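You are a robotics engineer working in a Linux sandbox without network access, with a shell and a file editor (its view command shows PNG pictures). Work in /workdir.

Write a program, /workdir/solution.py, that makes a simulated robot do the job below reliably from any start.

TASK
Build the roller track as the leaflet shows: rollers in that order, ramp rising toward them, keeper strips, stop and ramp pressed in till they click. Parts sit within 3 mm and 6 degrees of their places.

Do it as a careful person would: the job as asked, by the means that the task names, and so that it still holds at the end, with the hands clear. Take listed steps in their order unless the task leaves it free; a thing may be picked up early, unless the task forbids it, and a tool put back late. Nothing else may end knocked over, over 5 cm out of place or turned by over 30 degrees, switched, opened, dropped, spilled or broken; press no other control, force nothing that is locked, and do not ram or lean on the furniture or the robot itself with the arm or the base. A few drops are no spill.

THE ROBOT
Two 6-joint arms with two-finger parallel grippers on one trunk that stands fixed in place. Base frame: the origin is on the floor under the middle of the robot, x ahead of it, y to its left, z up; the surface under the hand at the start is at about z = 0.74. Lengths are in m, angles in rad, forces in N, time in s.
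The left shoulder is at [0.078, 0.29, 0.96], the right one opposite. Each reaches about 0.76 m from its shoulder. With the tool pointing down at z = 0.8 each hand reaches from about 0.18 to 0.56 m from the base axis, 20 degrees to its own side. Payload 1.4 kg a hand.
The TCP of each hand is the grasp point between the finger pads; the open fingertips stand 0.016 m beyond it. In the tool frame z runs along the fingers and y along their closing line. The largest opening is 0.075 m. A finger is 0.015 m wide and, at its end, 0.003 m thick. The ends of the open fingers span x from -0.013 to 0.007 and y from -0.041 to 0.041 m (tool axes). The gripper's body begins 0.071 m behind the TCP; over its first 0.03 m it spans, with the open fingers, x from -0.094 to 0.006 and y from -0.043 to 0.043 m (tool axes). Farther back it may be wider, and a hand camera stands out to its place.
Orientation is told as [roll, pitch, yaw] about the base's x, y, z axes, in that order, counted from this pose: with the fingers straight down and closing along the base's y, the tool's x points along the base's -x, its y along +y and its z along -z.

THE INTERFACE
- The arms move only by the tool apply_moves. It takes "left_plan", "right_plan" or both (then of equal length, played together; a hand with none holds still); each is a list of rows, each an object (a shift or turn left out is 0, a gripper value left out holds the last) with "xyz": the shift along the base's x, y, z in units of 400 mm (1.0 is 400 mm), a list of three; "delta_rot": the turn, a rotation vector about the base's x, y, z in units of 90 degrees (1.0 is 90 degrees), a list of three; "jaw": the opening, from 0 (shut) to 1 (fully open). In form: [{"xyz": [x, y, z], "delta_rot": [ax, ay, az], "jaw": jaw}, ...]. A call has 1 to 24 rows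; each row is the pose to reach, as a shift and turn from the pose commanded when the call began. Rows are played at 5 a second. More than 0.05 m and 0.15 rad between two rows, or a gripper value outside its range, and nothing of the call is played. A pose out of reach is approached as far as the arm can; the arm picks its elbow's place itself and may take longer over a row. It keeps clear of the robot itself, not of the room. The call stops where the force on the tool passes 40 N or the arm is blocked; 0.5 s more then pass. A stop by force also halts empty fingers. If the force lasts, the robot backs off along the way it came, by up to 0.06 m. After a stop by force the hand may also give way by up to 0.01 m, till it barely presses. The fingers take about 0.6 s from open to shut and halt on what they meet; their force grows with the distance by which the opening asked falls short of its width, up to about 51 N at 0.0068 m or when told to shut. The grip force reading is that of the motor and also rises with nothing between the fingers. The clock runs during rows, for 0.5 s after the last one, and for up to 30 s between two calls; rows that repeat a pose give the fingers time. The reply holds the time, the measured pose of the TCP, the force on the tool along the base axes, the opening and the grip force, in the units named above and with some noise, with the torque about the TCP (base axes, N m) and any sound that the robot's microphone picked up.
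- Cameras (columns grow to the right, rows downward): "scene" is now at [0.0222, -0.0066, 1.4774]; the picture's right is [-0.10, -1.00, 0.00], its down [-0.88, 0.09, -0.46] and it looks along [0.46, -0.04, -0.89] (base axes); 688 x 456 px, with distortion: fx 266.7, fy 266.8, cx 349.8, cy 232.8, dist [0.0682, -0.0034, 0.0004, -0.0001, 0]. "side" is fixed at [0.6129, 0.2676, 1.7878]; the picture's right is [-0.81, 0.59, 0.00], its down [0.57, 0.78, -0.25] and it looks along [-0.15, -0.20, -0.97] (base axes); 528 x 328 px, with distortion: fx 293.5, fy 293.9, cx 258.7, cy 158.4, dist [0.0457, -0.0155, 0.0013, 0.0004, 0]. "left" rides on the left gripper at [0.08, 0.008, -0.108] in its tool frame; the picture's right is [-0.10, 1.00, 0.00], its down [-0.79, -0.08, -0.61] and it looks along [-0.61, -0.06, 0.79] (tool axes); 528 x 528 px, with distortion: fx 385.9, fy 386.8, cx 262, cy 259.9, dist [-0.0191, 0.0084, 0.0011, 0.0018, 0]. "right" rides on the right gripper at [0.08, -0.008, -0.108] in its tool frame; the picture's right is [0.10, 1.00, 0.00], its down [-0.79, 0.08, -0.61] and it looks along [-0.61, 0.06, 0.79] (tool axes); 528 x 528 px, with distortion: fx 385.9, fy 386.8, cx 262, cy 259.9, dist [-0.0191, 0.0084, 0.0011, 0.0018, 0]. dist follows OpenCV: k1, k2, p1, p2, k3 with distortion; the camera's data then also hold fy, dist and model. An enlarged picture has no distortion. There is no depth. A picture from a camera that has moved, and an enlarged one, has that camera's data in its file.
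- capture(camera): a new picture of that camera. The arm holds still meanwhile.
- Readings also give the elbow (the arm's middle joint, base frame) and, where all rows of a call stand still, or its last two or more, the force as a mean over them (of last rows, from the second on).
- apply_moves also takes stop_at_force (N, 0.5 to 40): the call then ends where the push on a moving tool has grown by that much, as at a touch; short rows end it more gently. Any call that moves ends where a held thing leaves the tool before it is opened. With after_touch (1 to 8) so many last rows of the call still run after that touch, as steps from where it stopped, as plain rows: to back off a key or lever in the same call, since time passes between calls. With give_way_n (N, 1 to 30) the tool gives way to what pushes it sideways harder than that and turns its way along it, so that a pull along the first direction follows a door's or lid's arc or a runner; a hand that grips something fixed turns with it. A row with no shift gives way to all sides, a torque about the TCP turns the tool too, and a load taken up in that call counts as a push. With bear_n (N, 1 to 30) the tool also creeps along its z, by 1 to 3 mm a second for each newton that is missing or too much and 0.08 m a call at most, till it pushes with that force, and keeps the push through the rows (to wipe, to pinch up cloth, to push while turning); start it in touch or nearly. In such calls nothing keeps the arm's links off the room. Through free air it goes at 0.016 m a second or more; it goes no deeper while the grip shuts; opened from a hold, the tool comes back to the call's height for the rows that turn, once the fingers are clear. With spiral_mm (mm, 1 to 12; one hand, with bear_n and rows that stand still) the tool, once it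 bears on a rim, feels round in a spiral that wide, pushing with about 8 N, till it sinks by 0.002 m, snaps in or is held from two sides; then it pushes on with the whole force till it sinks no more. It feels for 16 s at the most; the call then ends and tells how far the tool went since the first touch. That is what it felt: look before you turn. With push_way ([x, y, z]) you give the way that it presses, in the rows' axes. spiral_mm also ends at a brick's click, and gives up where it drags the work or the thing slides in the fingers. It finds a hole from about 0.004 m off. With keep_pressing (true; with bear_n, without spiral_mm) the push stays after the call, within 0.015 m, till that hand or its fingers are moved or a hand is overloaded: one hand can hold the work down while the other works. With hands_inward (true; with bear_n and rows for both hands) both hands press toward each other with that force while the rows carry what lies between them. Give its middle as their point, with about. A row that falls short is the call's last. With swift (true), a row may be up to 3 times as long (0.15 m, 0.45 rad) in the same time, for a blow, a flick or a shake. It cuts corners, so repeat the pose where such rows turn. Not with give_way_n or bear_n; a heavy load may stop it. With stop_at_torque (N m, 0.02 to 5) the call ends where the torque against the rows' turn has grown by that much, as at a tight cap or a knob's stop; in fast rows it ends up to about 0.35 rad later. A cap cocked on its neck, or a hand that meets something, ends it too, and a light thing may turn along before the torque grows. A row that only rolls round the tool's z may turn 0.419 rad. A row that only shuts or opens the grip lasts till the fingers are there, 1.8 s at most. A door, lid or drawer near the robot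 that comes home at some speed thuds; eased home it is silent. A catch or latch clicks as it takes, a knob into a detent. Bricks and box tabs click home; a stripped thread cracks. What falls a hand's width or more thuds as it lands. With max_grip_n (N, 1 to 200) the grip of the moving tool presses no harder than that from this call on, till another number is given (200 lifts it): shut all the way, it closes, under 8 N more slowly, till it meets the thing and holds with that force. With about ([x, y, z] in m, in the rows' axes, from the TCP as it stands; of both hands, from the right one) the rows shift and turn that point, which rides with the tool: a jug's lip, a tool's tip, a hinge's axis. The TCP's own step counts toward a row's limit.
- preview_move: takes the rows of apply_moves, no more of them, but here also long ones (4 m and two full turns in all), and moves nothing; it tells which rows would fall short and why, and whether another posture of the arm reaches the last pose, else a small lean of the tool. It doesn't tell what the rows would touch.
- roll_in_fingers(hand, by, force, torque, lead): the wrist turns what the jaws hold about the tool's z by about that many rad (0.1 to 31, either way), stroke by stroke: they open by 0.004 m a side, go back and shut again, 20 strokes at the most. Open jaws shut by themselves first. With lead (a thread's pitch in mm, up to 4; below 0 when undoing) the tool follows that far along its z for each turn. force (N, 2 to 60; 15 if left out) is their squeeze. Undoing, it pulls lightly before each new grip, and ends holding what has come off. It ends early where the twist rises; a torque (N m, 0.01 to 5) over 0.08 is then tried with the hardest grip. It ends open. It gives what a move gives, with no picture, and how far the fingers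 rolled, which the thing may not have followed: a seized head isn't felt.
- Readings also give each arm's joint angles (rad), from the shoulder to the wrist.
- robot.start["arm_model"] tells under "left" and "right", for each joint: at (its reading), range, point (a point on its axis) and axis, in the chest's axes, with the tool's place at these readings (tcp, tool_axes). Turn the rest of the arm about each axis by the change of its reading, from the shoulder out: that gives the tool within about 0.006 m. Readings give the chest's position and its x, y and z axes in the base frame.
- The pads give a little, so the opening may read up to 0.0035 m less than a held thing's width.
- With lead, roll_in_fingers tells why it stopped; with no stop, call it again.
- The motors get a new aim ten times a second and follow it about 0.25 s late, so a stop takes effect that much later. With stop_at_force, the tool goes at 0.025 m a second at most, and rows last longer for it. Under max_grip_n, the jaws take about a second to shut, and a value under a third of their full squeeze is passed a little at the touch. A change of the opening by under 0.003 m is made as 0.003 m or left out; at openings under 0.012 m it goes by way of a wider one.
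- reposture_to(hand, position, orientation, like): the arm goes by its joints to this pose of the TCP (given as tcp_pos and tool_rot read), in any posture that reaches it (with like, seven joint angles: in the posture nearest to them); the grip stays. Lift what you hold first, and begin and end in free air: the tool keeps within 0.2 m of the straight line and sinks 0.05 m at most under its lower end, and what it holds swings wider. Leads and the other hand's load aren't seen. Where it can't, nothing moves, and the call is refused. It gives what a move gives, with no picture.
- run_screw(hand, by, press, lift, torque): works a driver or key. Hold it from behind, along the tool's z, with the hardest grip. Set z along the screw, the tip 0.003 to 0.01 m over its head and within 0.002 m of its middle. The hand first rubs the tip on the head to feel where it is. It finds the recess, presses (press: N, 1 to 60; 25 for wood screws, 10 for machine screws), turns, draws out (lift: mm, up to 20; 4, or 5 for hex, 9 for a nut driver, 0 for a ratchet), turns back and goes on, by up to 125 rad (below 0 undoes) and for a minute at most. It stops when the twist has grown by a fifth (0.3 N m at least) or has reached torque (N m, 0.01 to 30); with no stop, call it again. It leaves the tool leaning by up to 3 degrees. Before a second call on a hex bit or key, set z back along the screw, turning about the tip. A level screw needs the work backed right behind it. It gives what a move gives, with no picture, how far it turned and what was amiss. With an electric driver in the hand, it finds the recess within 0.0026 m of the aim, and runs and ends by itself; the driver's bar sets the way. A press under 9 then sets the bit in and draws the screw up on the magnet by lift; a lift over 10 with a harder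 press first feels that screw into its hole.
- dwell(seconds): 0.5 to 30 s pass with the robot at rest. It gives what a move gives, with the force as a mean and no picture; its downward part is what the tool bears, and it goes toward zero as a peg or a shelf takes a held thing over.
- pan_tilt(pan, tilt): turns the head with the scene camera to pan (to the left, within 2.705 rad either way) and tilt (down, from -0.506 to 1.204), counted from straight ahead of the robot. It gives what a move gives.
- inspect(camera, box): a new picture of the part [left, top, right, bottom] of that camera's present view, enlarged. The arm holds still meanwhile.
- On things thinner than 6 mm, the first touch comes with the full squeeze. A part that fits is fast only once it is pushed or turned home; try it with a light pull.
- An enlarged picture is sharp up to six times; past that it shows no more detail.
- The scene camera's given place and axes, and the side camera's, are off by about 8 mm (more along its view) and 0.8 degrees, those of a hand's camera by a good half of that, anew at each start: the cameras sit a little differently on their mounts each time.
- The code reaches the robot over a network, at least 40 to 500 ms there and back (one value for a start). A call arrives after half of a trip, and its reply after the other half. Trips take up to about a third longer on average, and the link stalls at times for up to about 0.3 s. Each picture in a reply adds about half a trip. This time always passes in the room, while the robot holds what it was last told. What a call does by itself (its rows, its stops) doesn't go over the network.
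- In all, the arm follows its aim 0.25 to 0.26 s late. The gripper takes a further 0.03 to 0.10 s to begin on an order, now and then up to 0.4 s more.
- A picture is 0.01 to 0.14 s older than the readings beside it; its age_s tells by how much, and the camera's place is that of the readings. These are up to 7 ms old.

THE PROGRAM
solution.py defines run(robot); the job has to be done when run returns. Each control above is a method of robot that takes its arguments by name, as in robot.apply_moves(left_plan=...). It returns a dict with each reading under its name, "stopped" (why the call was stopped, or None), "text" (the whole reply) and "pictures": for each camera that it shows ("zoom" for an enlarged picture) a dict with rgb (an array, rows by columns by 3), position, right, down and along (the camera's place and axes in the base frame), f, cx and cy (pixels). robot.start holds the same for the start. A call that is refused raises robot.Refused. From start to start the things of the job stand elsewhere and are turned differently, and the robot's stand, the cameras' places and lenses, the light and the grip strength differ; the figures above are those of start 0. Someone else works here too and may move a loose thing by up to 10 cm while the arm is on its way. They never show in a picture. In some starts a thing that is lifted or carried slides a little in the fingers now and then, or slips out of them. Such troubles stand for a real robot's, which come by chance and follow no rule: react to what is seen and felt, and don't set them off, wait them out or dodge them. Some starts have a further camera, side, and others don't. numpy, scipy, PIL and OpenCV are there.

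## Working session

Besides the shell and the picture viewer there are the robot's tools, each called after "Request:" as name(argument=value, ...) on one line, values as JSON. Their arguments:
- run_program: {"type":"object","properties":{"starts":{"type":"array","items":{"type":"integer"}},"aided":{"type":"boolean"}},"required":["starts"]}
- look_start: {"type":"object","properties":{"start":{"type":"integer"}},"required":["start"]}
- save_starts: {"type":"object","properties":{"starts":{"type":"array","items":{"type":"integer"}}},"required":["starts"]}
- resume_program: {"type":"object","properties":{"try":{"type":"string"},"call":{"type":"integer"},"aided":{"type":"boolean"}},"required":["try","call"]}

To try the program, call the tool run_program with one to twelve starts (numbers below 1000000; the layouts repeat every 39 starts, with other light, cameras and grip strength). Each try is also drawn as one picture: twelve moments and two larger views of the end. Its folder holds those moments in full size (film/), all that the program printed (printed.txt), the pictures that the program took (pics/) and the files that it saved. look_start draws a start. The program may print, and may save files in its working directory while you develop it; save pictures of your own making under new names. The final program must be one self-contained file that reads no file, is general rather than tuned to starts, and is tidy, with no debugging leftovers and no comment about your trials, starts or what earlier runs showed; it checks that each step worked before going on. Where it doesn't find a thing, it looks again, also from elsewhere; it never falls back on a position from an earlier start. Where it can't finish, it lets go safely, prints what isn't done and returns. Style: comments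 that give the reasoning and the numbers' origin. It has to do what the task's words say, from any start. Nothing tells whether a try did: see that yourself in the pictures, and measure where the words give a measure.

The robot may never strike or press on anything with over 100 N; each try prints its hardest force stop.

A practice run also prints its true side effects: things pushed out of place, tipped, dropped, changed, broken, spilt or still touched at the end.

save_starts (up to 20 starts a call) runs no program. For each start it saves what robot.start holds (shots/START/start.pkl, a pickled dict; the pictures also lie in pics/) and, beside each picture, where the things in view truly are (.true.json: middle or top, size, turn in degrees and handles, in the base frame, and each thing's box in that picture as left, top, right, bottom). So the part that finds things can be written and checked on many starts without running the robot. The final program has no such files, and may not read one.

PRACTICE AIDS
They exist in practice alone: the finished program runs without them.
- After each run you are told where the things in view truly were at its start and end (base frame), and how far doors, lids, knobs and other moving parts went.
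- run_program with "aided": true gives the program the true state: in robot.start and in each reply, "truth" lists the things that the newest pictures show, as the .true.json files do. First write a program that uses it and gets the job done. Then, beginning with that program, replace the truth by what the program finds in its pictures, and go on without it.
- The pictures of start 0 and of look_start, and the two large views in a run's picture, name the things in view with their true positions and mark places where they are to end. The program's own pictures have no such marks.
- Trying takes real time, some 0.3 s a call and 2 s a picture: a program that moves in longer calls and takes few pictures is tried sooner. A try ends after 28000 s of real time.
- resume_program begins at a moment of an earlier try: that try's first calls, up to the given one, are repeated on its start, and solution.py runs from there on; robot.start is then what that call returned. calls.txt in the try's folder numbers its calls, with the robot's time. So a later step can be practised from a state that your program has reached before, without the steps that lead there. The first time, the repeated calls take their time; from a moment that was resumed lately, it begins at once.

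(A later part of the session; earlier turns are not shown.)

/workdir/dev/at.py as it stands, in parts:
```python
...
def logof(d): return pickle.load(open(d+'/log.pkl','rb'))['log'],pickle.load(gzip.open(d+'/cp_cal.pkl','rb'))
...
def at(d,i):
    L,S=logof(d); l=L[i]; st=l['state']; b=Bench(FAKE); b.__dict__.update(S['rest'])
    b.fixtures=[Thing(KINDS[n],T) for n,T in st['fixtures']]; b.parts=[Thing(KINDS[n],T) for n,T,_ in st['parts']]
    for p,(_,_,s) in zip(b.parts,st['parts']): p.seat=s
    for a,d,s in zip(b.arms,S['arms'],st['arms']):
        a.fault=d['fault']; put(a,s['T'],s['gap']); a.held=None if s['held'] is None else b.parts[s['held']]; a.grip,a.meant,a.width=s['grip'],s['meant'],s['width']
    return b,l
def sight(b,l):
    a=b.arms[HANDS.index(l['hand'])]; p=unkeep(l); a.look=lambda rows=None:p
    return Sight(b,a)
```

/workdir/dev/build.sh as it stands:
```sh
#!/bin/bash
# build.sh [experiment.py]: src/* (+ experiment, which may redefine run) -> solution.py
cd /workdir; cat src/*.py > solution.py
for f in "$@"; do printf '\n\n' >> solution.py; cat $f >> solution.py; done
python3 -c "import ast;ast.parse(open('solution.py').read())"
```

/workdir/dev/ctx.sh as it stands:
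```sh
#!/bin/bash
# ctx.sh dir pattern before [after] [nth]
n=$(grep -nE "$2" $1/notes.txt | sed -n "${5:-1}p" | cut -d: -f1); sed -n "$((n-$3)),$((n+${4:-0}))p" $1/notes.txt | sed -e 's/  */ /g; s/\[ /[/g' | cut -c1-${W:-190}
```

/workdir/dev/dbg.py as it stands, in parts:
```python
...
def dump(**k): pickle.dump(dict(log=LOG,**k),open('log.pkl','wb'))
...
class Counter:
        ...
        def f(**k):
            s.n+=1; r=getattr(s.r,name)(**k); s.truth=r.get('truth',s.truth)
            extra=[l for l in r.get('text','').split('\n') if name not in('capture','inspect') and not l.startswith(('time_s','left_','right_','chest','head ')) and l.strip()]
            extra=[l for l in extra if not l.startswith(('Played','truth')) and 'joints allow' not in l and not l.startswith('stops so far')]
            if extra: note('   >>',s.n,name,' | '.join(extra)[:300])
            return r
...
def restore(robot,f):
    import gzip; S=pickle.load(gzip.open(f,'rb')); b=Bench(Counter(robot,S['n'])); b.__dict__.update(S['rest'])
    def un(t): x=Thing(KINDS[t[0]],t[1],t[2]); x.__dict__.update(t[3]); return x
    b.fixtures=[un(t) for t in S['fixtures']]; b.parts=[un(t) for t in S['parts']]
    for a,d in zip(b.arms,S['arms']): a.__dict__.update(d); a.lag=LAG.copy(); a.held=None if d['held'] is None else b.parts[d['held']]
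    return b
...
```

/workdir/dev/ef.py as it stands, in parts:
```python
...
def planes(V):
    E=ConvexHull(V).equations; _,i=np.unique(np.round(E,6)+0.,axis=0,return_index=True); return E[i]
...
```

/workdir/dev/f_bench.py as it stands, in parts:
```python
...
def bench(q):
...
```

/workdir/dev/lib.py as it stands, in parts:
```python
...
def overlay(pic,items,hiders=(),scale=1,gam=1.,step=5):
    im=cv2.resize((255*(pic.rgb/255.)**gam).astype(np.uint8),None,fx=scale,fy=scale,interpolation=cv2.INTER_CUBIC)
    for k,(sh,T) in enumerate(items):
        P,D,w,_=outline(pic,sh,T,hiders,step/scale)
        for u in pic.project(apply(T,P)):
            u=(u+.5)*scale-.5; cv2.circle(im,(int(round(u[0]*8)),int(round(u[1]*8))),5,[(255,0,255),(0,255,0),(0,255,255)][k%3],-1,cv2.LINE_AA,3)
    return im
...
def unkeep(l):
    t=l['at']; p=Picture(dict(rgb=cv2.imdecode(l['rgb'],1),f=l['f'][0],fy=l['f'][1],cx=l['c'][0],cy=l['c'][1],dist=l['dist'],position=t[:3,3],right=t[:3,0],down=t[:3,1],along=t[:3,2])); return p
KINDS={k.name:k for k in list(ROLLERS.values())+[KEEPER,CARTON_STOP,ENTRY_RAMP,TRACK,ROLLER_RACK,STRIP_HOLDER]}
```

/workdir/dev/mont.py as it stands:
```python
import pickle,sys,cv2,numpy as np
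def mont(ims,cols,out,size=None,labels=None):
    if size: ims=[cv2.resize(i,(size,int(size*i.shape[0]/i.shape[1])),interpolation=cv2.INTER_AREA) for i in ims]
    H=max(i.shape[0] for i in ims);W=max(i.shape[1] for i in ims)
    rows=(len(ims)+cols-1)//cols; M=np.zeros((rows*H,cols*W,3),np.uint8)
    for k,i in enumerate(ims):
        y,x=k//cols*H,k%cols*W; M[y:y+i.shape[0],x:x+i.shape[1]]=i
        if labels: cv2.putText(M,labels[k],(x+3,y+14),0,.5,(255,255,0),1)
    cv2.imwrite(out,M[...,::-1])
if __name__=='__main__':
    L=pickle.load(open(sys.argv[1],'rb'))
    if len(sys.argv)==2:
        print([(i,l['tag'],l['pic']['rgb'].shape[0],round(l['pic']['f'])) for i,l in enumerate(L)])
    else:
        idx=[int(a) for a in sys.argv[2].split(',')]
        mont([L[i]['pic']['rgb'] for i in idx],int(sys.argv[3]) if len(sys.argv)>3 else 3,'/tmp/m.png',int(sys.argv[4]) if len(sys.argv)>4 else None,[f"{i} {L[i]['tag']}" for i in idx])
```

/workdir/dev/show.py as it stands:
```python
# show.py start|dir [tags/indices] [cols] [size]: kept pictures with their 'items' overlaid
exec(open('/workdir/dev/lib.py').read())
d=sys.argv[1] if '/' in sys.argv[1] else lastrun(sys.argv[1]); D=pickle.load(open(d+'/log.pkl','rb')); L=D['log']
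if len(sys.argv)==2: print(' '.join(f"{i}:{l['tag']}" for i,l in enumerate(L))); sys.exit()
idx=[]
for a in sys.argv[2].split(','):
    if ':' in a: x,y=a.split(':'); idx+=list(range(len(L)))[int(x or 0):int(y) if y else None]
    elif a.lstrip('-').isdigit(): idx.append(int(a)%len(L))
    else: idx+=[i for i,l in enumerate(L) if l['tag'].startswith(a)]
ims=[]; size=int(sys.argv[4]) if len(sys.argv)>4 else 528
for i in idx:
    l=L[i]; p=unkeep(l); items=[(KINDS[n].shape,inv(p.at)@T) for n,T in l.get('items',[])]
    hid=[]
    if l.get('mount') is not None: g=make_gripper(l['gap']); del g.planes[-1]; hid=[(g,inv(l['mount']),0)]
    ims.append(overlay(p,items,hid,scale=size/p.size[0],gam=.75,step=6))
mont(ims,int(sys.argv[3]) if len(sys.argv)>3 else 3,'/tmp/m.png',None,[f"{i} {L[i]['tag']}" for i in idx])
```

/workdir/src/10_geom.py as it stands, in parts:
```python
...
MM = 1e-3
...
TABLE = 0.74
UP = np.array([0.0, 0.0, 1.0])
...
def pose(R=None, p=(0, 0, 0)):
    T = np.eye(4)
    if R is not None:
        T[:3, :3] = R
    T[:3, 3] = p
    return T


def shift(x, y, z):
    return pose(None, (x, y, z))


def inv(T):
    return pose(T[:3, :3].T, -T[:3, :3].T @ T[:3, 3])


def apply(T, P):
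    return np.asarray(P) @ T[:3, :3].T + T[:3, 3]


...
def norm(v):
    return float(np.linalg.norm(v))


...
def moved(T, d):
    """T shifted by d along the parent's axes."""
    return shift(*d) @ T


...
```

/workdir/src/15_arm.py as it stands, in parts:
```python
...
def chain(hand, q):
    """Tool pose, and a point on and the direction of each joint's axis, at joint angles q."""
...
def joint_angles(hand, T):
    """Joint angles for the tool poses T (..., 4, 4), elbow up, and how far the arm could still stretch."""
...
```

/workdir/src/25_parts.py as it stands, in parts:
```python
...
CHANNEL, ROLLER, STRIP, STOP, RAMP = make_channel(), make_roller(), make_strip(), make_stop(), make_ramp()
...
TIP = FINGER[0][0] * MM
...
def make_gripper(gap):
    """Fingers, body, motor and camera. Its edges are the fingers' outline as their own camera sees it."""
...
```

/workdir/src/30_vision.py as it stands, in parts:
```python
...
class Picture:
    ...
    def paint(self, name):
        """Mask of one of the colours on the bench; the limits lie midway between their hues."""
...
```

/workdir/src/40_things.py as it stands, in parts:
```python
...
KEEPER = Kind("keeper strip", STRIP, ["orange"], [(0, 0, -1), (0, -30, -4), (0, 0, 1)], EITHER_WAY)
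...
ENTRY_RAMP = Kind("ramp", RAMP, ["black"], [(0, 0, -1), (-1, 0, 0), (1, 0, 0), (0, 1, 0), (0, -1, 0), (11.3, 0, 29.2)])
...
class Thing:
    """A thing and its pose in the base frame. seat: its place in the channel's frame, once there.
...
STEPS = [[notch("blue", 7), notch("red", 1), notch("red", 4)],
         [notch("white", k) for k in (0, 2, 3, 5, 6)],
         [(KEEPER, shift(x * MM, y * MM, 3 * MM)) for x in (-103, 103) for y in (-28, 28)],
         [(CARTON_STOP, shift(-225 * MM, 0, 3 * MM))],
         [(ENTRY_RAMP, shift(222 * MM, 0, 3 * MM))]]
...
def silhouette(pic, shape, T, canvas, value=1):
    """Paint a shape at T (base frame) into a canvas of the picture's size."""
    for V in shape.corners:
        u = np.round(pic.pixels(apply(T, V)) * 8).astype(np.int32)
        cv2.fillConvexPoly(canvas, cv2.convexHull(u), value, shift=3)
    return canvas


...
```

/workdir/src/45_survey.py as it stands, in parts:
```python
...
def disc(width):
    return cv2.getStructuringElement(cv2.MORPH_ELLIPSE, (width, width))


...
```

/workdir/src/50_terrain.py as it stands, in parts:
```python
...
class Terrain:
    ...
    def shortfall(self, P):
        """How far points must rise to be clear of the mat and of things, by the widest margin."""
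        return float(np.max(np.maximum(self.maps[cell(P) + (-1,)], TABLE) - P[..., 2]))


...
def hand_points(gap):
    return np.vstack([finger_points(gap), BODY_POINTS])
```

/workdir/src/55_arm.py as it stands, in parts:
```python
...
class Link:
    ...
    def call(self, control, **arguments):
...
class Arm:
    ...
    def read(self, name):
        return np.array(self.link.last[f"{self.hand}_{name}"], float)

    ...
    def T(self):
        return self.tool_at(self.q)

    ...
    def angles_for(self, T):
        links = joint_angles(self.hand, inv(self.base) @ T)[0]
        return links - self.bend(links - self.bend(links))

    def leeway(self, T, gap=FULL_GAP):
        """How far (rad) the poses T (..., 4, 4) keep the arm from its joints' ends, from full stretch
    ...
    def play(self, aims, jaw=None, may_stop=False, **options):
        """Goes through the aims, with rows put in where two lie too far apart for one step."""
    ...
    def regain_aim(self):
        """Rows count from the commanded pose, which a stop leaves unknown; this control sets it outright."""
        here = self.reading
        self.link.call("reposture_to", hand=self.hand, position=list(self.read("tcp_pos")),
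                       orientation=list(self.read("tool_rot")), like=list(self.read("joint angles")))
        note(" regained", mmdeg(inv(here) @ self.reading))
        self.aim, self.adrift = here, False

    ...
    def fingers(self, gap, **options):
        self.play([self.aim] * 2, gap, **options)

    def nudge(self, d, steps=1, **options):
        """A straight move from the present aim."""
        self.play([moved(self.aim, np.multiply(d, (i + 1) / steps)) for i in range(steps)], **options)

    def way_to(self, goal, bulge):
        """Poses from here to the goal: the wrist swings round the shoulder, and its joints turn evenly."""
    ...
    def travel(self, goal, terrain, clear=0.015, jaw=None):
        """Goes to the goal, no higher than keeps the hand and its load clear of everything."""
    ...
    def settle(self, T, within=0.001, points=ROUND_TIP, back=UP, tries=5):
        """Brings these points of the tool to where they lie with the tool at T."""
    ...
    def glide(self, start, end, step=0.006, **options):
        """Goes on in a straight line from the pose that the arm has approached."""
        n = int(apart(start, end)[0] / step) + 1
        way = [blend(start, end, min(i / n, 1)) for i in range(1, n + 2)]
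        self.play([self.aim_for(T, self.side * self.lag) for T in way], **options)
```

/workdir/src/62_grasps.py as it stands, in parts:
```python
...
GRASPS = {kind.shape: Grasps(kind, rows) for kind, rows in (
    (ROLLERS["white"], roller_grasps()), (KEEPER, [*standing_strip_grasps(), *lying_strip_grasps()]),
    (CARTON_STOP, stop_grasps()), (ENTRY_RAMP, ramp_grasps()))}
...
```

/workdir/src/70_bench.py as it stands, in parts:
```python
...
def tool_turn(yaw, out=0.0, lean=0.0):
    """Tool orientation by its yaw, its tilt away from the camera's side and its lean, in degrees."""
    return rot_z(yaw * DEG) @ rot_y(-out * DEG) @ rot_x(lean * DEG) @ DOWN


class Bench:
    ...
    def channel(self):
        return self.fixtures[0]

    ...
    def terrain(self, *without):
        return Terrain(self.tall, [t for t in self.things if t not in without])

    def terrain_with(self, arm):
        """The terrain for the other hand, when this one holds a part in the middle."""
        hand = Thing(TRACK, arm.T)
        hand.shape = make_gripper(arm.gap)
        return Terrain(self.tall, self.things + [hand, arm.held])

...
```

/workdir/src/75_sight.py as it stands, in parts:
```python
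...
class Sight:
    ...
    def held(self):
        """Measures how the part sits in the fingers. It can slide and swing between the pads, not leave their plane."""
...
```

```bash
cd /workdir; sed -i 's/a.grip,a.meant,a.width=s\[.grip.\],s\[.meant.\],s\[.width.\]$/&\n        if a.held: a.held.T=a.T@a.grip/' dev/at.py; cat > /tmp/t1.py <<'E'
exec(open('/workdir/dev/at.py').read())
for s,i,tilt in((8,78,(0.17,0,-.98)),(22,84,(0,0,-1)),(24,85,(0.17,0,-.98))):
    b,l=at('runs/030_start%d'%s,i); g=GRASPS[STRIP]; giver,taker=b.arms; part=giver.held
    c=[j for j in range(len(g.cost)) if g.square[j] and g.width[j]<.014 and norm(apply(g.held[j],[0,0,TIP])-[0,0,.0295])<.001 and norm(g.held[j][:3,2]-tilt)<.02]
    j=max(c,key=lambda j:taker.leeway(part.T@g.at[j])); A=part.T@g.at[j]; goal=moved(A,-.12*A[:3,2]); ter=b.terrain_with(giver); gap=.037
    print(s,'leeway at',taker.leeway(A,gap),'goal',taker.leeway(goal,gap),goal[:3,3],goal[:3,2],goal[:3,0],np.round(taker.angles_for(goal),2))
    pts=hand_points(.075)[::2]
    for bulge in (0,.13):
        way=taker.way_to(goal,bulge); h=np.array([max(0,ter.shortfall(apply(T,pts))+.015) for T in way])
        print(' raise',np.round(h*1e3).astype(int)); print(' leeway',np.round(taker.leeway(np.array([moved(T,x*UP) for T,x in zip(way,h)]),gap),2))
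E
python3 /tmp/t1.py
```

```text
8 leeway at 0.41744147006797006 goal -0.16785635391915488 [ 0.3773 -0.0822  0.9832] [-0.3983  0.5915 -0.7011] [-0.9154 -0.3044  0.2633] [ 0.31  0.83  0.9   1.71  0.83 -0.01]
 raise [0 0 0 0 0 0 0 0 0 0 0 0 0 0 0 0 0 0 0 0]
 leeway [ 0.12  0.11  0.11  0.1   0.1   0.09  0.08  0.07  0.06  0.05  0.04  0.02  0.   -0.01 -0.03 -0.06 -0.08 -0.11 -0.14 -0.17]
 raise [0 0 0 0 0 0 0 0 0 0 0 0 0 0 0 0 0 0 0 0 0 0 0 0 0 0 0 0 0 0 0]
 leeway [ 0.12  0.02 -0.05 -0.13 -0.2  -0.3  -0.46 -0.45 -0.45 -0.45 -0.45 -0.44 -0.44 -0.44 -0.44 -0.44 -0.45 -0.45 -0.45 -0.45 -0.45 -0.45 -0.45 -0.45 -0.45 -0.45 -0.45 -0.45
 -0.45 -0.45 -0.17]
22 leeway at 0.36551760717277837 goal -0.19516384526876096 [ 0.3704 -0.0487  1.0042] [-0.3686  0.3575 -0.8581] [-0.9199 -0.0076  0.392 ] [0.47 0.79 0.79 1.74 1.05 0.47]
 raise [0 0 0 0 0 0 0 0 0 0 0 0 0 0 0 0 0 0 0 0 0 0]
 leeway [ 0.15  0.14  0.14  0.13  0.13  0.12  0.11  0.1   0.09  0.08  0.06  0.05  0.03  0.01 -0.   -0.02 -0.05 -0.07 -0.1  -0.12 -0.16 -0.2 ]
 raise [0 0 0 0 0 0 0 0 0 0 0 0 0 0 0 0 0 0 0 0 0 0 0 0 0 0 0 0 0 0 0 0]
 leeway [ 0.15  0.06 -0.   -0.07 -0.13 -0.21 -0.31 -0.43 -0.43 -0.43 -0.42 -0.42 -0.42 -0.42 -0.41 -0.41 -0.41 -0.41 -0.41 -0.41 -0.41 -0.41 -0.41 -0.41 -0.41 -0.42 -0.42 -0.42
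 -0.42 -0.42 -0.42 -0.2 ]
24 leeway at 0.4280046367584518 goal -0.15197836821531574 [ 0.3764 -0.0845  0.9833] [-0.3944  0.5979 -0.6978] [-0.9175 -0.2981  0.2632] [ 0.28  0.81  0.94  1.69  0.76 -0.07]
 raise [0 0 0 0 0 0 0 0 0 0 0 0 0 0 0 0 0 0 0 0]
 leeway [ 0.12  0.12  0.12  0.11  0.11  0.1   0.09  0.08  0.07  0.06  0.05  0.03  0.02 -0.   -0.02 -0.04 -0.07 -0.09 -0.12 -0.15]
 raise [0 0 0 0 0 0 0 0 0 0 0 0 0 0 0 0 0 0 0 0 0 0 0 0 0 0 0 0 0 0 0]
 leeway [ 0.12  0.03 -0.04 -0.11 -0.18 -0.26 -0.38 -0.46 -0.46 -0.45 -0.45 -0.45 -0.45 -0.45 -0.45 -0.45 -0.45 -0.45 -0.45 -0.45 -0.45 -0.45 -0.45 -0.46 -0.46 -0.46 -0.46 -0.46
 -0.46 -0.46 -0.15]
```

```bash
cd /workdir; dev/ctx.sh runs/030_start24 "strip doesn't go in" 62 0 1 | cut -c1-90 | grep -v "#" | awk '{printf "%s |", $0; if (NR%2==0) print ""}' | cut -c1-200; echo; dev/ctx.sh runs/030_start24 "strip doesn't go in" 75 0 2 | cut -c1-90 | awk '{printf "%s |", $0; if (NR%3==0) print ""}' | cut -c1-250 | head -12
```

```text
 down [0.1 0.2 -0.8] [0.3 -0.4 0.7] open 60 | gap 39.1 of 40.0 force 56 |
 held 0.92 gap 39.1 [0.3 -0.1 -1. 0. 0. -0.1] |next goal cost 8.0 [0.445 -0.078 0.765] |
 settle right 1 [0.6 -0.6 -0.7] 0.18 | held 0.80 gap 39.1 [0.1 0. -0.3 0. -0. -0.1] |
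 channel 0.66 [0.5 0.9 0.4 0.1 0.3 0.1] | sink 8 [0.8 -0.6 7.5] [0.3 -0.6 0.2] |
 sink 0 [0.6 -0.5 0.3] [-0.2 -0.1 2.1] |inserted 0 |
 sits white roller [0.68] [-0.3 -0.5 -0.1 0.5 0. -0.2] |SEATED white roller t 721 [([0.444, -0.08, 0.765], 90.0, 79)] [([0.445, 0.05, 0.756], -90. |
 channel again [0.78 0.79 0.66 0.65] [-0.1 0.4 0. 0. 0. 0. ] | review [('blu*', 0.7), ('red*', 0.76), ('red*', 0.71), ('whi*', 0.66), ('whi*', 0.63), (' |
CHECKPOINT step1 call 445 t 737.4 |pick keeper strip right cost 3.7 [0.591 -0.081 0.763] w13 tip[0 0 32] dir[0.17 -0. -0.98]  |
 settle right 0 [-0.5 1. -2.4] 0.19 | loose keeper strip [0.83 0.5 0.8 ] [-0.6 -7.9 -0.2] [1.9 0. 0. ] up 81.2 |
 settle right 0 [-0. -0.9 -0.1] 0.29 | down [0.3 1.1 -1.4] [-0.3 0. 0.6] open 34 |
 gap 13.4 of 13.2 force 56 | held 0.75 gap 13.4 [0.9 -0.2 -2.2 -0. 5.9 -0.3] |
next goal cost 3.0 [0.418 -0.052 0.748] | settle right 1 [1.5 1.7 -0.4] 0.18 |
 held 0.66 gap 13.4 [0.1 0. -0.5 0.1 -1.5 0.1] | channel 0.58 [-0.1 -0.4 1. 0.3 -0.1 -0.1] |
 sink 18 [0.9 -4.2 33.3] [0. -0.7 8.5] | sink 18 [-0.5 -1.9 32.9] [-0.1 1.1 7.4] |
 sink 18 [-0.2 -1.2 32.9] [0.7 0.8 7.6] | settle right 1 [-0.5 -3.6 1.6] 1.00 |
 held 0.73 gap 13.2 [-1.5 1.1 3.8 -0.1 0.3 -0. ] | channel 0.67 [0.4 -0.2 1.1 0.2 -0.1 -0. ] |
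 settle right 1 [-1.1 -1.7 1.9] 0.63 | held 0.74 gap 13.2 [0.2 -0.1 -0.7 -0.1 -1. 0.1] |
 channel 0.74 [-0. -0.1 1.4 0.2 -0.1 -0.1] | sink 18 [-0. 0.3 30. ] [1.9 1.6 8.3] |
 sink 18 [0.3 -0.5 30.4] [1.7 1.6 7.2] | sink 18 [0. -1.4 29.7] [0.8 2. 7.7] |
 settle right 1 [-0.4 -1.1 0.2] 0.45 | held 0.73 gap 13.2 [-0.2 0.1 0.5 -0.1 0.7 -0.1] |
 channel 0.68 [-0.3 0.4 -0.2 0.2 0.3 0.2] | sink 18 [-1.1 0.4 22.2] [0.9 0.7 1.7] |
 sink 11 [-1.1 0.6 20.9] [1.1 1.8 6.3] | sink 18 [0.8 -1. 31.4] [2. 1.7 8.5] |
 sink 18 [0.9 -1. 31.4] [0.9 1.4 7.9] | settle right 0 [-0.1 -0.6 1.1] 0.36 |
 held 0.77 gap 13.0 [0.2 -0.2 -1. 0. 0.3 0.1] | channel 0.65 [0.1 0.2 0.1 -0. 0.3 -0. ] |
 sink 18 [1.2 -1.8 31.7] [1.5 2.3 9. ] | sink 18 [-1.1 -2.6 22. ] [-2.5 -2.1 3.8] |
 sink 18 [0.2 3. 22.4] [0.1 0.2 3.3] |TROUBLE the keeper strip doesn't go in |

 down [-0.4 -0.1 -0.1] [-0.6 0.3 1.6] open 33 | gap 12.0 of 13.2 force 56 | held 0.85 gap 12.0 [-7.1 -0. -2.6 -0.1 -2.3 0.1] |
 #105 held call 775 |next air cost 18.5 [0.314 -0.012 0.847] |to right w8 tip[-60 -2 34] dir[0. 0.97 -0.26] lean0 |
 settle left 0 [-0.3 -0.6 2. ] 0.73 | held 0.90 gap 12.0 [-0.2 -0.1 -0.3 0.1 0.1 0.1] | #106 held call 779 |
 settle right 0 [-0.1 0.4 7. ] 1.01 | held 0.92 gap 12.0 [0. 0. -0. 0. 0. -0.] | #107 held call 785 |
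 offered 0.90 [-2.7 -1.9 0.3 1.4 -0.1 0.3] | #108 offered call 786 | settle right 2 [-0.4 0.5 0.6] 0.11 |
 in [-0.4 -0.6 -1.6] | gap 7.8 of 8.0 force 56 | held 0.72 gap 6.9 [-3.9 0.6 -0.8 -2.8 -0.2 0.1] |
 #109 held call 796 |next air cost 6.4 [0.314 -0.012 0.847] |to left w13 tip[0 0 30] dir[0. 0. -1.] lean0 |
 settle right 0 [2.4 1.3 4.3] 0.91 | held 0.70 gap 6.9 [-4.3 -0. -0.8 0.5 -0.1 0.1] | #110 held call 800 |
 settle left 0 [-1.5 1.2 1.1] 0.20 | held 0.72 gap 6.9 [-0.6 -0.1 0.4 -1. 0.1 -0. ] | #111 held call 805 |
 offered 0.81 [-0. 2.6 -0.4 0.2 2.1 0.5] | #112 offered call 806 | settle left 0 [-0. -1.1 -0.6] 0.50 |
 in [-0.1 0.6 -1.1] | gap 12.8 of 13.2 force 57 | held 0.91 gap 12.6 [-0. 0.1 0.6 0. -2.9 0.3] |
 #113 held call 816 |next goal cost 0.5 [0.472 0.155 0.748] | settle left 1 [0.7 -0.7 1.1] 0.22 |
```

```bash
cd /workdir; dev/ctx.sh runs/030_start24 "strip doesn't go in" 36 0 2 | cut -c1-90 | awk '{printf "%s |", $0; if (NR%3==0) print ""}' | cut -c1-250 | head -12;  dev/ctx.sh runs/030_start24 "strip doesn't go in" 42 0 1 | grep "#"; n=$(dev/ctx.sh runs/030_start24 "strip doesn't go in" 42 0 1 | grep "#" | head -1 | sed 's/.*#//; s/ .*//'); python3 dev/show.py runs/030_start24 $n,$((n+1)),$((n+2)),$((n+4)),113,114 3 528
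```

```text
 sink 18 [0.7 0.1 28. ] [-2.4 1.3 3.1] | sink 18 [0.4 0.4 27.8] [2.8 -0.9 4.3] | sink 18 [-0.1 -0. 26.3] [1.7 -0.2 4.1] |
 sink 11 [-0.3 0.1 24.6] [0. 0.9 5.9] | settle left 1 [-0.8 0.1 -0.7] 0.14 | held 0.90 gap 12.0 [-0.3 -0.2 1.7 -0. -3.8 0.2] |
 #115 held call 831 | channel 0.82 [-0.3 -0.2 0.1 -0.1 -0.1 -0. ] | settle left 0 [-0.3 0.1 -0.1] 0.18 |
 held 0.89 gap 12.0 [-0.2 -0. 0.5 -0. -0.2 -0. ] | #116 held call 833 | channel 0.82 [0.3 -0.1 0.1 0.1 -0. 0.1] |
 sink 18 [0.6 0.2 27.3] [0.4 0.6 5.5] | sink 18 [-0.2 -0.4 26.5] [-0.4 0.8 4.2] | sink 11 [-0.6 -0.1 22.8] [-3.3 2.1 4.6] |
 sink 18 [0.7 -1.1 23.8] [0.6 0.8 3.9] | sink 11 [0.9 -0.7 21.4] [0.9 0.6 5.3] | settle left 0 [0.6 0.4 -0.9] 0.34 |
 held 0.85 gap 12.0 [-0.1 -0. 0.5 0.1 -5.2 -0.2] | #117 held call 843 | channel 0.81 [0.3 -0. 0.1 0.1 -0. -0.1] |
 settle left 0 [-0.1 0.3 -0.3] 0.13 | held 0.91 gap 12.0 [0. -0. -0.1 0. -0.6 -0.1] | #118 held call 845 |
 channel 0.83 [-0.2 -0.4 0.1 0.1 -0.1 0.1] | sink 18 [1.2 -0.3 28.8] [0.7 -0.1 4.8] | sink 18 [-0.1 0.3 27.8] [2.3 -0.4 5.5] |
 sink 18 [0.8 -0.7 27.1] [1.2 -0.4 6.5] | settle left 0 [-0.2 0.6 -0.7] 0.23 | held 0.81 gap 12.0 [-0. -0. 0.1 0. -2. 0. ] |
 #119 held call 853 | channel 0.81 [-0.2 0. 0.2 0.1 -0. 0. ] | sink 18 [1. 0. 28.] [1.4 -0.1 4.4] |
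 sink 18 [0.1 -0.7 27.4] [1.8 -0.9 5.4] | sink 18 [-0.9 0. 26.9] [0.5 -0.9 4.7] | sink 11 [-0.8 0.1 25. ] [0.2 0.7 7.1] |
 #72 loose call 450
 #73 held call 456
 #74 held call 462
 #75 held call 471
 #76 held call 474
 #77 held call 483
 #78 held call 492
```

View /tmp/m.png

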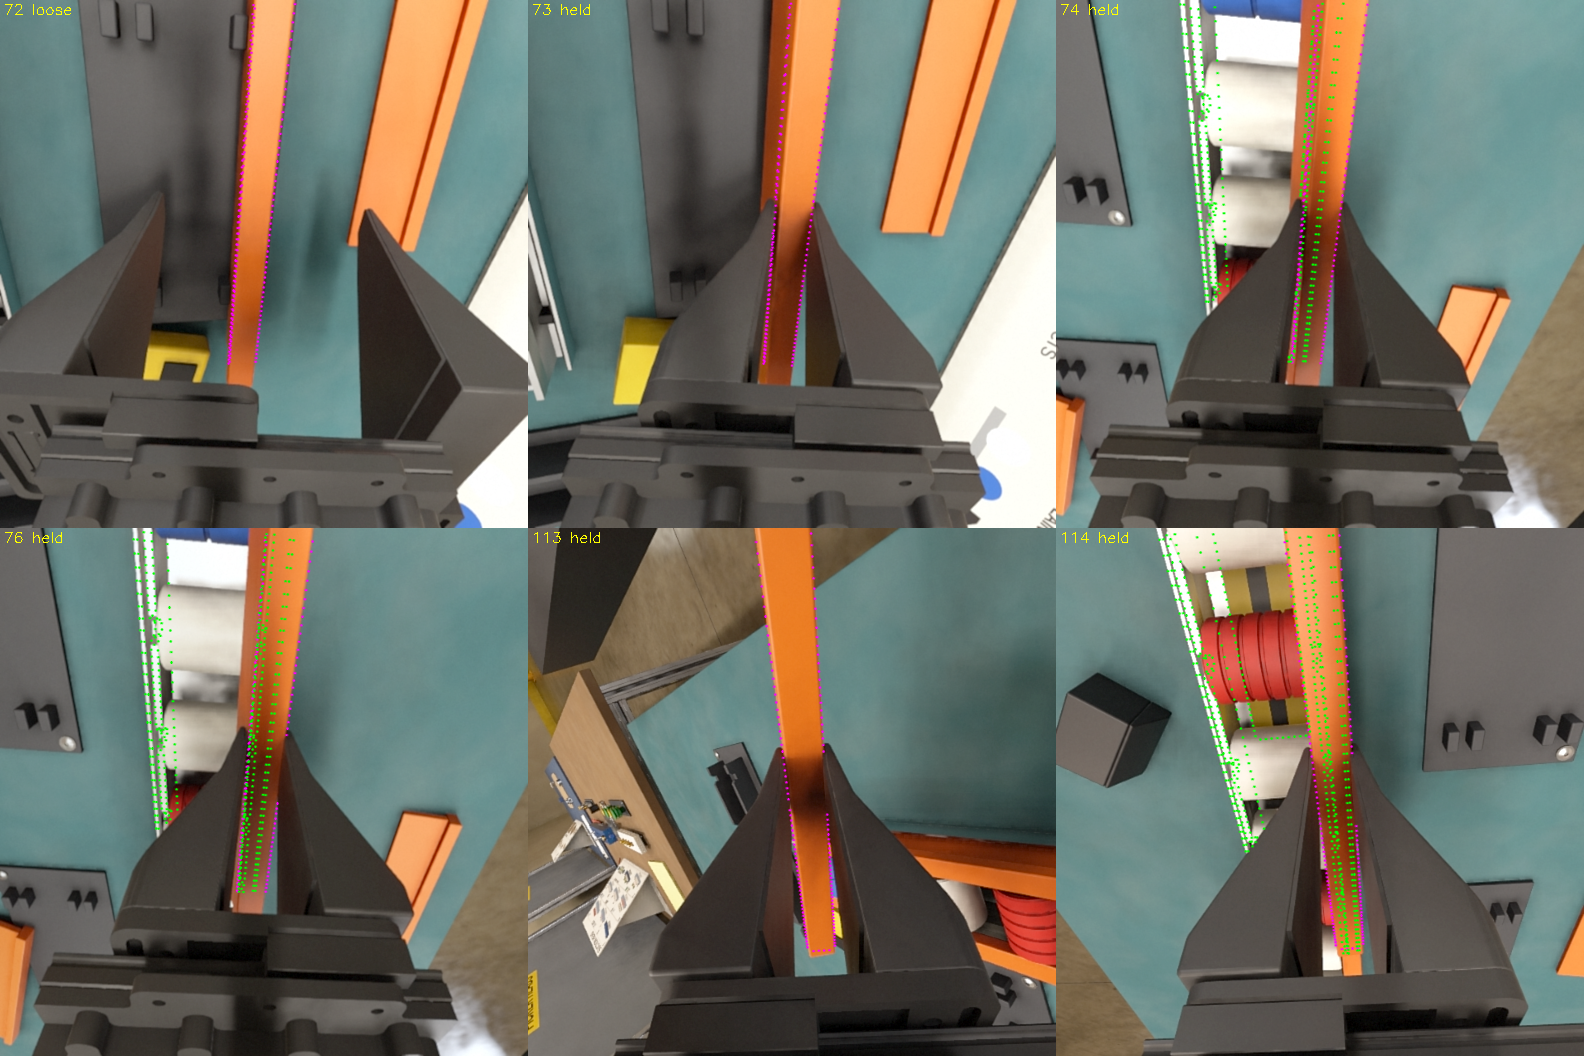

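```bash
cd /workdir
cat > dev/x_10.py <<'E'
def run(robot):
    b=restore(robot,'/workdir/runs/030_start2/cp_step1.pkl')
    arm=b.arms[1]; arm.aim=arm.reading; arm.regain_aim()
    b.arms[0].aim=b.arms[0].reading
    arm.nudge(0.05*UP,4); arm.fingers(0.0)
    b.parts=b.parts+[Thing(KEEPER,b.channel.T@s@shift(0,0,.012)) for _,s in STEPS[2]]
    ter=b.terrain(); D=[]
    def rec(tag):
        r=b.link.call('dwell',seconds=0.5)
        D.append(dict(tag=tag,aim=arm.aim,reading=arm.reading,f=arm.read('ft_force'),t=arm.read('torque'),j=arm.read('joint angles'),T=arm.T))
    for p,yaw,out in (((.48,-.50),0,0),((.33,-.5),80,0),((.33,-.26),-20,15)):
        T=pose(tool_turn(yaw,out),[*p,TABLE+TIP+.002])
        arm.travel(moved(T,.05*UP),ter,0.02); arm.settle(moved(T,.016*UP),tries=1); rec('free')
        at=moved(T,.016*UP)
        for d in (10,25,40,55):
            at,was=moved(T,-d*MM*UP),at; arm.glide(was,at,0.005); rec('d%d'%d)
        base=arm.aim
        for j in range(6):
            for s in (1,-1):
                q=joint_angles('right',base)[0]; q[j]+=s*(.02,.02,.02,.05,.06,.06)[j]
                arm.play([chain('right',q)[0]]*2); rec('j%d%+d'%(j,s))
        arm.play([base]); arm.glide(at,moved(T,.04*UP),0.005); rec('free')
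    pickle.dump(D,open('k.pkl','wb'))
E
dev/build.sh dev/dbg.py dev/x_10.py
```

```text
(no output)
```

Request:
resume_program(try="030_start2", call=561, aided=true)

```text
start 2: the program crashed; ended at 1076 s after 55 calls; force stops 1, the hardest at 43 N; side effects: none; picture: runs/032_start2/film.png
truly, at the start (base frame, m): track channel middle [0.454, -0.091, 0.756], turned -84.0 degrees; plain roller middle [0.356, 0.285, 0.763], turned 0.0 degrees; brake roller middle [0.422, -0.385, 0.763], turned 0.0 degrees; plain roller middle [0.487, 0.285, 0.763], turned 0.0 degrees; plain roller middle [0.554, 0.285, 0.763], turned 0.0 degrees; brake roller middle [0.553, -0.385, 0.763], turned 0.0 degrees; plain roller middle [0.487, -0.385, 0.763], turned 0.0 degrees; plain roller middle [0.355, -0.385, 0.763], turned 0.0 degrees; entry roller middle [0.421, 0.285, 0.763], turned 0.0 degrees; keeper strip middle [0.541, 0.085, 0.763], turned -90.0 degrees; keeper strip middle [0.308, 0.144, 0.745], turned 69.0 degrees; keeper strip middle [0.658, -0.252, 0.745], turned 93.0 degrees; keeper strip middle [0.588, -0.185, 0.763], turned -90.0 degrees; carton stop middle [0.263, -0.352, 0.751], turned -8.0 degrees; entry ramp middle [0.303, -0.123, 0.755], turned -114.0 degrees
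truly, at the end (base frame, m): track channel middle [0.454, -0.091, 0.756], turned -84.0 degrees; plain roller middle [0.45, -0.066, 0.765], turned -84.0 degrees; brake roller middle [0.456, -0.117, 0.765], turned 96.0 degrees; plain roller middle [0.435, 0.089, 0.765], turned -84.0 degrees; plain roller middle [0.445, -0.013, 0.765], turned -84.0 degrees; brake roller middle [0.44, 0.038, 0.765], turned 95.0 degrees; plain roller middle [0.467, -0.221, 0.765], turned 96.0 degrees; plain roller middle [0.462, -0.169, 0.765], turned -84.0 degrees; entry roller middle [0.472, -0.272, 0.765], turned -84.0 degrees; keeper strip middle [0.415, 0.009, 0.762], turned 96.0 degrees; keeper strip middle [0.434, -0.194, 0.767], turned -84.0 degrees; keeper strip middle [0.658, -0.252, 0.745], turned 93.0 degrees; keeper strip middle [0.492, -0.192, 0.762], turned 96.0 degrees; carton stop middle [0.263, -0.352, 0.751], turned -8.0 degrees; entry ramp middle [0.303, -0.123, 0.755], turned -114.0 degrees
Traceback (most recent call last):
  File "solution.py", line 2774, in run
    at,was=moved(T,-d*MM*UP),at; arm.glide(was,at,0.005); rec('d%d'%d)
                                 ~~~~~~~~~^^^^^^^^^^^^^^
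  File "solution.py", line 1457, in glide
    self.play([self.aim_for(T, self.side * self.lag) for T in way], **options)
    ~~~~~~~~~^^^^^^^^^^^^^^^^^^^^^^^^^^^^^^^^^^^^^^^^^^^^^^^^^^^^^^^^^^^^^^^^^
  File "solution.py", line 1359, in play
    raise Trouble(reply["stopped"] or "a pose is out of reach")
<run_path>.Trouble: stopped in row 4 (right hand): the force on the tool passed its limit at 43 N (the readings are from after the stop); the commanded pose is now the measured one
```

```bash
cd /workdir; sed -i 's/for d in (10,25,40,55)/for d in ((10,25,40,55) if p[0]>.4 else (8,14,20,26))/; s/^    for p,yaw,out in/    import atexit\n&/; s/^        arm.play(\[base\]); .*/&; pickle.dump(D,open("k.pkl","wb"))/' dev/x_10.py; dev/build.sh dev/dbg.py dev/x_10.py
```

```text
(no output)
```

Request:
resume_program(try="030_start2", call=561)

```text
start 2: the program ran to its end; ended at 1160 s after 123 calls; force stops 0; side effects: none; picture: runs/033_start2/film.png
truly, at the start (base frame, m): track channel middle [0.454, -0.091, 0.756], turned -84.0 degrees; plain roller middle [0.356, 0.285, 0.763], turned 0.0 degrees; brake roller middle [0.422, -0.385, 0.763], turned 0.0 degrees; plain roller middle [0.487, 0.285, 0.763], turned 0.0 degrees; plain roller middle [0.554, 0.285, 0.763], turned 0.0 degrees; brake roller middle [0.553, -0.385, 0.763], turned 0.0 degrees; plain roller middle [0.487, -0.385, 0.763], turned 0.0 degrees; plain roller middle [0.355, -0.385, 0.763], turned 0.0 degrees; entry roller middle [0.421, 0.285, 0.763], turned 0.0 degrees; keeper strip middle [0.541, 0.085, 0.763], turned -90.0 degrees; keeper strip middle [0.308, 0.144, 0.745], turned 69.0 degrees; keeper strip middle [0.658, -0.252, 0.745], turned 93.0 degrees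; keeper strip middle [0.588, -0.185, 0.763], turned -90.0 degrees; carton stop middle [0.263, -0.352, 0.751], turned -8.0 degrees; entry ramp middle [0.303, -0.123, 0.755], turned -114.0 degrees
truly, at the end (base frame, m): track channel middle [0.454, -0.091, 0.756], turned -84.0 degrees; plain roller middle [0.45, -0.066, 0.765], turned -84.0 degrees; brake roller middle [0.456, -0.117, 0.765], turned 96.0 degrees; plain roller middle [0.435, 0.089, 0.765], turned -84.0 degrees; plain roller middle [0.445, -0.013, 0.765], turned -84.0 degrees; brake roller middle [0.44, 0.038, 0.765], turned 95.0 degrees; plain roller middle [0.467, -0.221, 0.765], turned 96.0 degrees; plain roller middle [0.462, -0.169, 0.765], turned -84.0 degrees; entry roller middle [0.472, -0.272, 0.765], turned -84.0 degrees; keeper strip middle [0.415, 0.009, 0.762], turned 96.0 degrees; keeper strip middle [0.434, -0.194, 0.767], turned -84.0 degrees; keeper strip middle [0.658, -0.252, 0.745], turned 93.0 degrees; keeper strip middle [0.492, -0.192, 0.762], turned 96.0 degrees; carton stop middle [0.263, -0.352, 0.751], turned -8.0 degrees; entry ramp middle [0.303, -0.123, 0.755], turned -114.0 degrees
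```

```bash
cd /workdir; cat > /tmp/k.py <<'E'
exec(open('/workdir/dev/lib.py').read())
D=pickle.load(open('/workdir/runs/033_start2/k.pkl','rb'))
X=[];Yt=[]
for d in D:
    q=joint_angles('right',d['reading'])[0]; qa=joint_angles('right',d['aim'])[0]; T,P,A=chain('right',q)
    tau=-(np.cross(A,T[:3,3]-P)@d['f']+A@d['t'])
    X.append(qa-q); Yt.append(tau)
    if d['tag'][0] in 'fd': print(d['tag'],np.round(qa-q,3),np.round(tau,2),d['f'],d['t'])
X=np.array(X);Yt=np.array(Yt)
for j in range(6):
    A=np.c_[X[:,j],np.ones(len(X))]; c=np.linalg.lstsq(A,Yt[:,j],rcond=None)[0]; print(j,c,np.std(A@c-Yt[:,j]))
E
python3 /tmp/k.py
```

```text
free [ 0.004  0.009  0.02  -0.014  0.006  0.005] [-0.15  0.3   0.17  0.01  0.05  0.  ] [0.3 0.2 0.6] [0.02 0.   0.01]
d10 [ 0.003  0.024  0.023 -0.033  0.006  0.004] [ 0.19  2.2   0.54 -0.81 -0.14 -0.04] [-2.2  0.6  5.9] [ 0.02 -0.04 -0.01]
d25 [ 0.003  0.052  0.024 -0.062  0.004  0.003] [ 0.33  4.19  1.67 -0.71 -0.28  0.03] [-1.1 -0.3  9.8] [ 0.05 -0.03  0.01]
d40 [ 0.002  0.079  0.029 -0.093 -0.     0.001] [ 0.1   6.08  2.13 -1.38 -0.23 -0.01] [-2.8  1.  14.8] [ 0.1  -0.14  0.03]
d55 [ 0.001  0.103  0.037 -0.129 -0.005 -0.   ] [-0.21  7.49  2.18 -2.28 -0.2  -0.09] [-5.3  2.9 19.2] [ 0.08 -0.2   0.04]
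free [-0.001 -0.027 -0.003 -0.    -0.009  0.008] [-0.24 -0.15  0.08  0.23  0.07 -0.01] [ 0.8  0.2 -0.7] [-0.04 -0.02  0.  ]
free [0.004 0.01  0.001 0.001 0.006 0.004] [ 0.15  0.52  0.35  0.04 -0.11  0.01] [-0.1 -0.5  1.6] [ 0.04 -0.02  0.01]
d8 [ 0.002  0.028  0.011 -0.028  0.002  0.001] [-0.13  1.69  0.44 -0.39 -0.08 -0.06] [-1.   1.2  6.5] [ 0.13 -0.01  0.  ]
d14 [-0.003  0.046  0.01  -0.044 -0.006 -0.005] [-0.1   3.19  1.03 -0.53 -0.25 -0.12] [-1.6  1.6 11.7] [ 0.18 -0.06 -0.02]
d20 [ 0.001  0.062  0.014 -0.066 -0.007 -0.003] [-0.59  4.12  0.76 -1.11 -0.2  -0.15] [-3.   4.2 16.3] [ 0.18 -0.06  0.04]
d26 [-0.001  0.08   0.015 -0.084 -0.013 -0.006] [-0.62  5.65  1.36 -1.26 -0.35 -0.22] [-3.5  4.8 21.6] [ 0.24 -0.11  0.01]
free [-0.004 -0.017 -0.007  0.005 -0.009 -0.002] [-0.25 -0.42 -0.35 -0.07  0.11 -0.01] [ 0.1  0.9 -1.2] [-0.08  0.04 -0.01]
free [ 0.004  0.01   0.002 -0.001  0.007  0.007] [-0.1   0.35  0.6   0.24  0.08  0.  ] [1.2 0.4 0.7] [0.03 0.07 0.03]
d8 [ 0.002  0.036  0.012 -0.041  0.005  0.006] [ 0.37  3.03  1.   -0.58 -0.19  0.08] [-2.2 -1.5 14.1] [ 0.08  0.03 -0.04]
d14 [ 0.002  0.058  0.016 -0.067  0.005  0.006] [ 0.02  4.12  1.55 -0.64 -0.01  0.05] [-2.7 -0.3 18.7] [ 0.07  0.02 -0.03]
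d20 [ 0.003  0.08   0.019 -0.092  0.006  0.007] [ 0.33  5.67  1.41 -1.39 -0.18  0.11] [-5.8 -1.7 27.4] [ 0.12 -0.01 -0.08]
d26 [ 0.003  0.093  0.02  -0.115  0.005  0.008] [ 0.28  6.6   1.22 -1.92 -0.18  0.17] [-7.8 -1.8 33. ] [ 0.12 -0.04 -0.07]
free [-0.002 -0.015 -0.006  0.003 -0.002  0.003] [ 0.01 -0.48 -0.28  0.06  0.01  0.01] [ 0.2 -0.1 -2.1] [0.02 0.   0.02]
0 [58.8194 -0.0828] 0.3083803880283172
1 [73.964   0.3428] 0.5699914549808743
2 [65.3548  0.1221] 0.48090001784164166
3 [11.7912 -0.0185] 0.3468251218404689
4 [ 6.2729 -0.1478] 0.12056686989035256
5 [10.9097 -0.01  ] 0.07475856766008943
```

```bash
cd /workdir; cat > /tmp/sp.py <<'E'
exec(open('/workdir/dev/at.py').read())
def spill(s,part,T):
    pic=s.pic; blank=lambda:np.zeros(pic.rgb.shape[:2],np.uint8)
    own=silhouette(pic,part.shape,T,blank()); known=blank()
    for t in s.bench.things:
        if t is not part and part.kind.paints[0] in t.kind.paints: silhouette(pic,t.shape,t.T,known)
    if part.kind is ENTRY_RAMP:
        for sh,at_,_ in s.hands: silhouette(pic,sh,pic.at@at_,known)
    far=cv2.distanceTransform(1-own,cv2.DIST_L2,3); col=pic.paint(part.kind.paints[0])&(cv2.dilate(known,disc(9))==0)
    return (col&(far>2.5)&(far<25)).sum()/max(1,(col&(far<25)).sum())
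import collections
R=collections.defaultdict(list)
for st in (2,8,12,16,18,22,24):
    d='runs/030_start%d'%st; L=logof(d)[0]
    for i,l in enumerate(L):
        if l['tag'] in('held','loose','sits','offered'):
            b,_=at(d,i); s=sight(b,l); n,T=l['items'][0]
            part=s.arm.held if l['tag']=='held' else min([p for p in b.parts if p.kind.name==n],key=lambda p:norm(p.middle-apply(T,p.kind.middle)))
            R[n.split()[0],l['tag']].append((spill(s,part,T),st,i))
for k,v in sorted(R.items()):
    a=np.array(sorted(v,reverse=True)); print(k,len(a),np.round(np.percentile(a[:,0],[50,80]),3),' '.join('%.2f(%d:%d)'%tuple(x) for x in a[:9] if x[0]>.03))
E
python3 /tmp/sp.py
```

```text
('blue', 'held') 22 [0. 0.] 
('blue', 'loose') 12 [0. 0.] 
('blue', 'sits') 11 [0.    0.002] 
('keeper', 'held') 170 [0.028 0.077] 0.23(18:93) 0.22(18:122) 0.21(18:114) 0.21(18:115) 0.20(2:125) 0.20(18:139) 0.19(18:138) 0.18(24:73) 0.17(12:97)
('keeper', 'loose') 64 [0.    0.011] 0.98(18:96) 0.22(18:98) 0.08(24:72) 0.04(8:68) 0.04(18:112) 0.04(8:67) 0.03(2:97)
('keeper', 'offered') 21 [0.015 0.03 ] 0.17(18:121) 0.09(12:109) 0.05(8:72) 0.03(18:140)
('keeper', 'sits') 35 [0.008 0.021] 0.98(18:95) 0.36(18:116) 0.05(24:102) 0.04(18:89) 0.04(16:103)
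('ramp', 'held') 29 [0. 0.] 
('ramp', 'loose') 5 [0. 0.] 
('ramp', 'offered') 5 [0. 0.] 
('ramp', 'sits') 5 [0. 0.] 
('red', 'held') 50 [0. 0.] 0.04(18:30) 0.04(18:35)
('red', 'loose') 28 [0.    0.003] 0.13(16:37) 0.13(12:46)
('red', 'sits') 24 [0.    0.001] 
('stop', 'held') 57 [0.015 0.1  ] 0.30(2:141) 0.25(18:156) 0.24(18:155) 0.23(2:142) 0.23(18:153) 0.21(18:154) 0.20(18:152) 0.19(2:136) 0.18(2:138)
('stop', 'loose') 22 [0.001 0.101] 0.40(2:132) 0.39(18:158) 0.35(18:160) 0.14(18:161) 0.11(18:145) 0.08(12:119) 0.04(2:129)
('stop', 'offered') 3 [0.    0.075] 0.12(24:141)
('stop', 'sits') 7 [0.077 0.395] 0.47(2:143) 0.45(18:157) 0.17(16:126) 0.08(22:102) 0.05(8:98) 0.05(12:140)
('white', 'held') 78 [0.    0.002] 0.21(12:61)
('white', 'loose') 45 [0.    0.007] 0.03(2:52)
('white', 'sits') 35 [0. 0.] 1.00(12:82)
```

```bash
cd /workdir; cat > dev/multi.py <<'E'
# multi.py run start:idx ... : kept pictures of several tries with their items
exec(open('/workdir/dev/lib.py').read())
import functools
@functools.lru_cache(1)
def L(s): return pickle.load(open('/workdir/runs/%s_start%s/log.pkl'%(sys.argv[1],s),'rb'))['log']
ims=[]
for a in sys.argv[2:]:
    s,i=a.split(':'); l=L(s)[int(i)]; p=unkeep(l); items=[(KINDS[n].shape,inv(p.at)@T) for n,T in l.get('items',[])][:1 if l['tag']!='view' else None]; hid=[]
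    if l.get('mount') is not None: g=make_gripper(l['gap']); del g.planes[-1]; hid=[(g,inv(l['mount']),0)]
    ims.append(overlay(p,items,hid,scale=400/p.size[0],gam=.75,step=5)[:330])
mont(ims,4,'/tmp/m.png',None,sys.argv[2:])
E
python3 dev/multi.py 030 18:93 18:122 18:114 18:139 18:121 2:125 12:97 16:126 16:37 12:46 12:61 12:82
```

```text
(no output)
```

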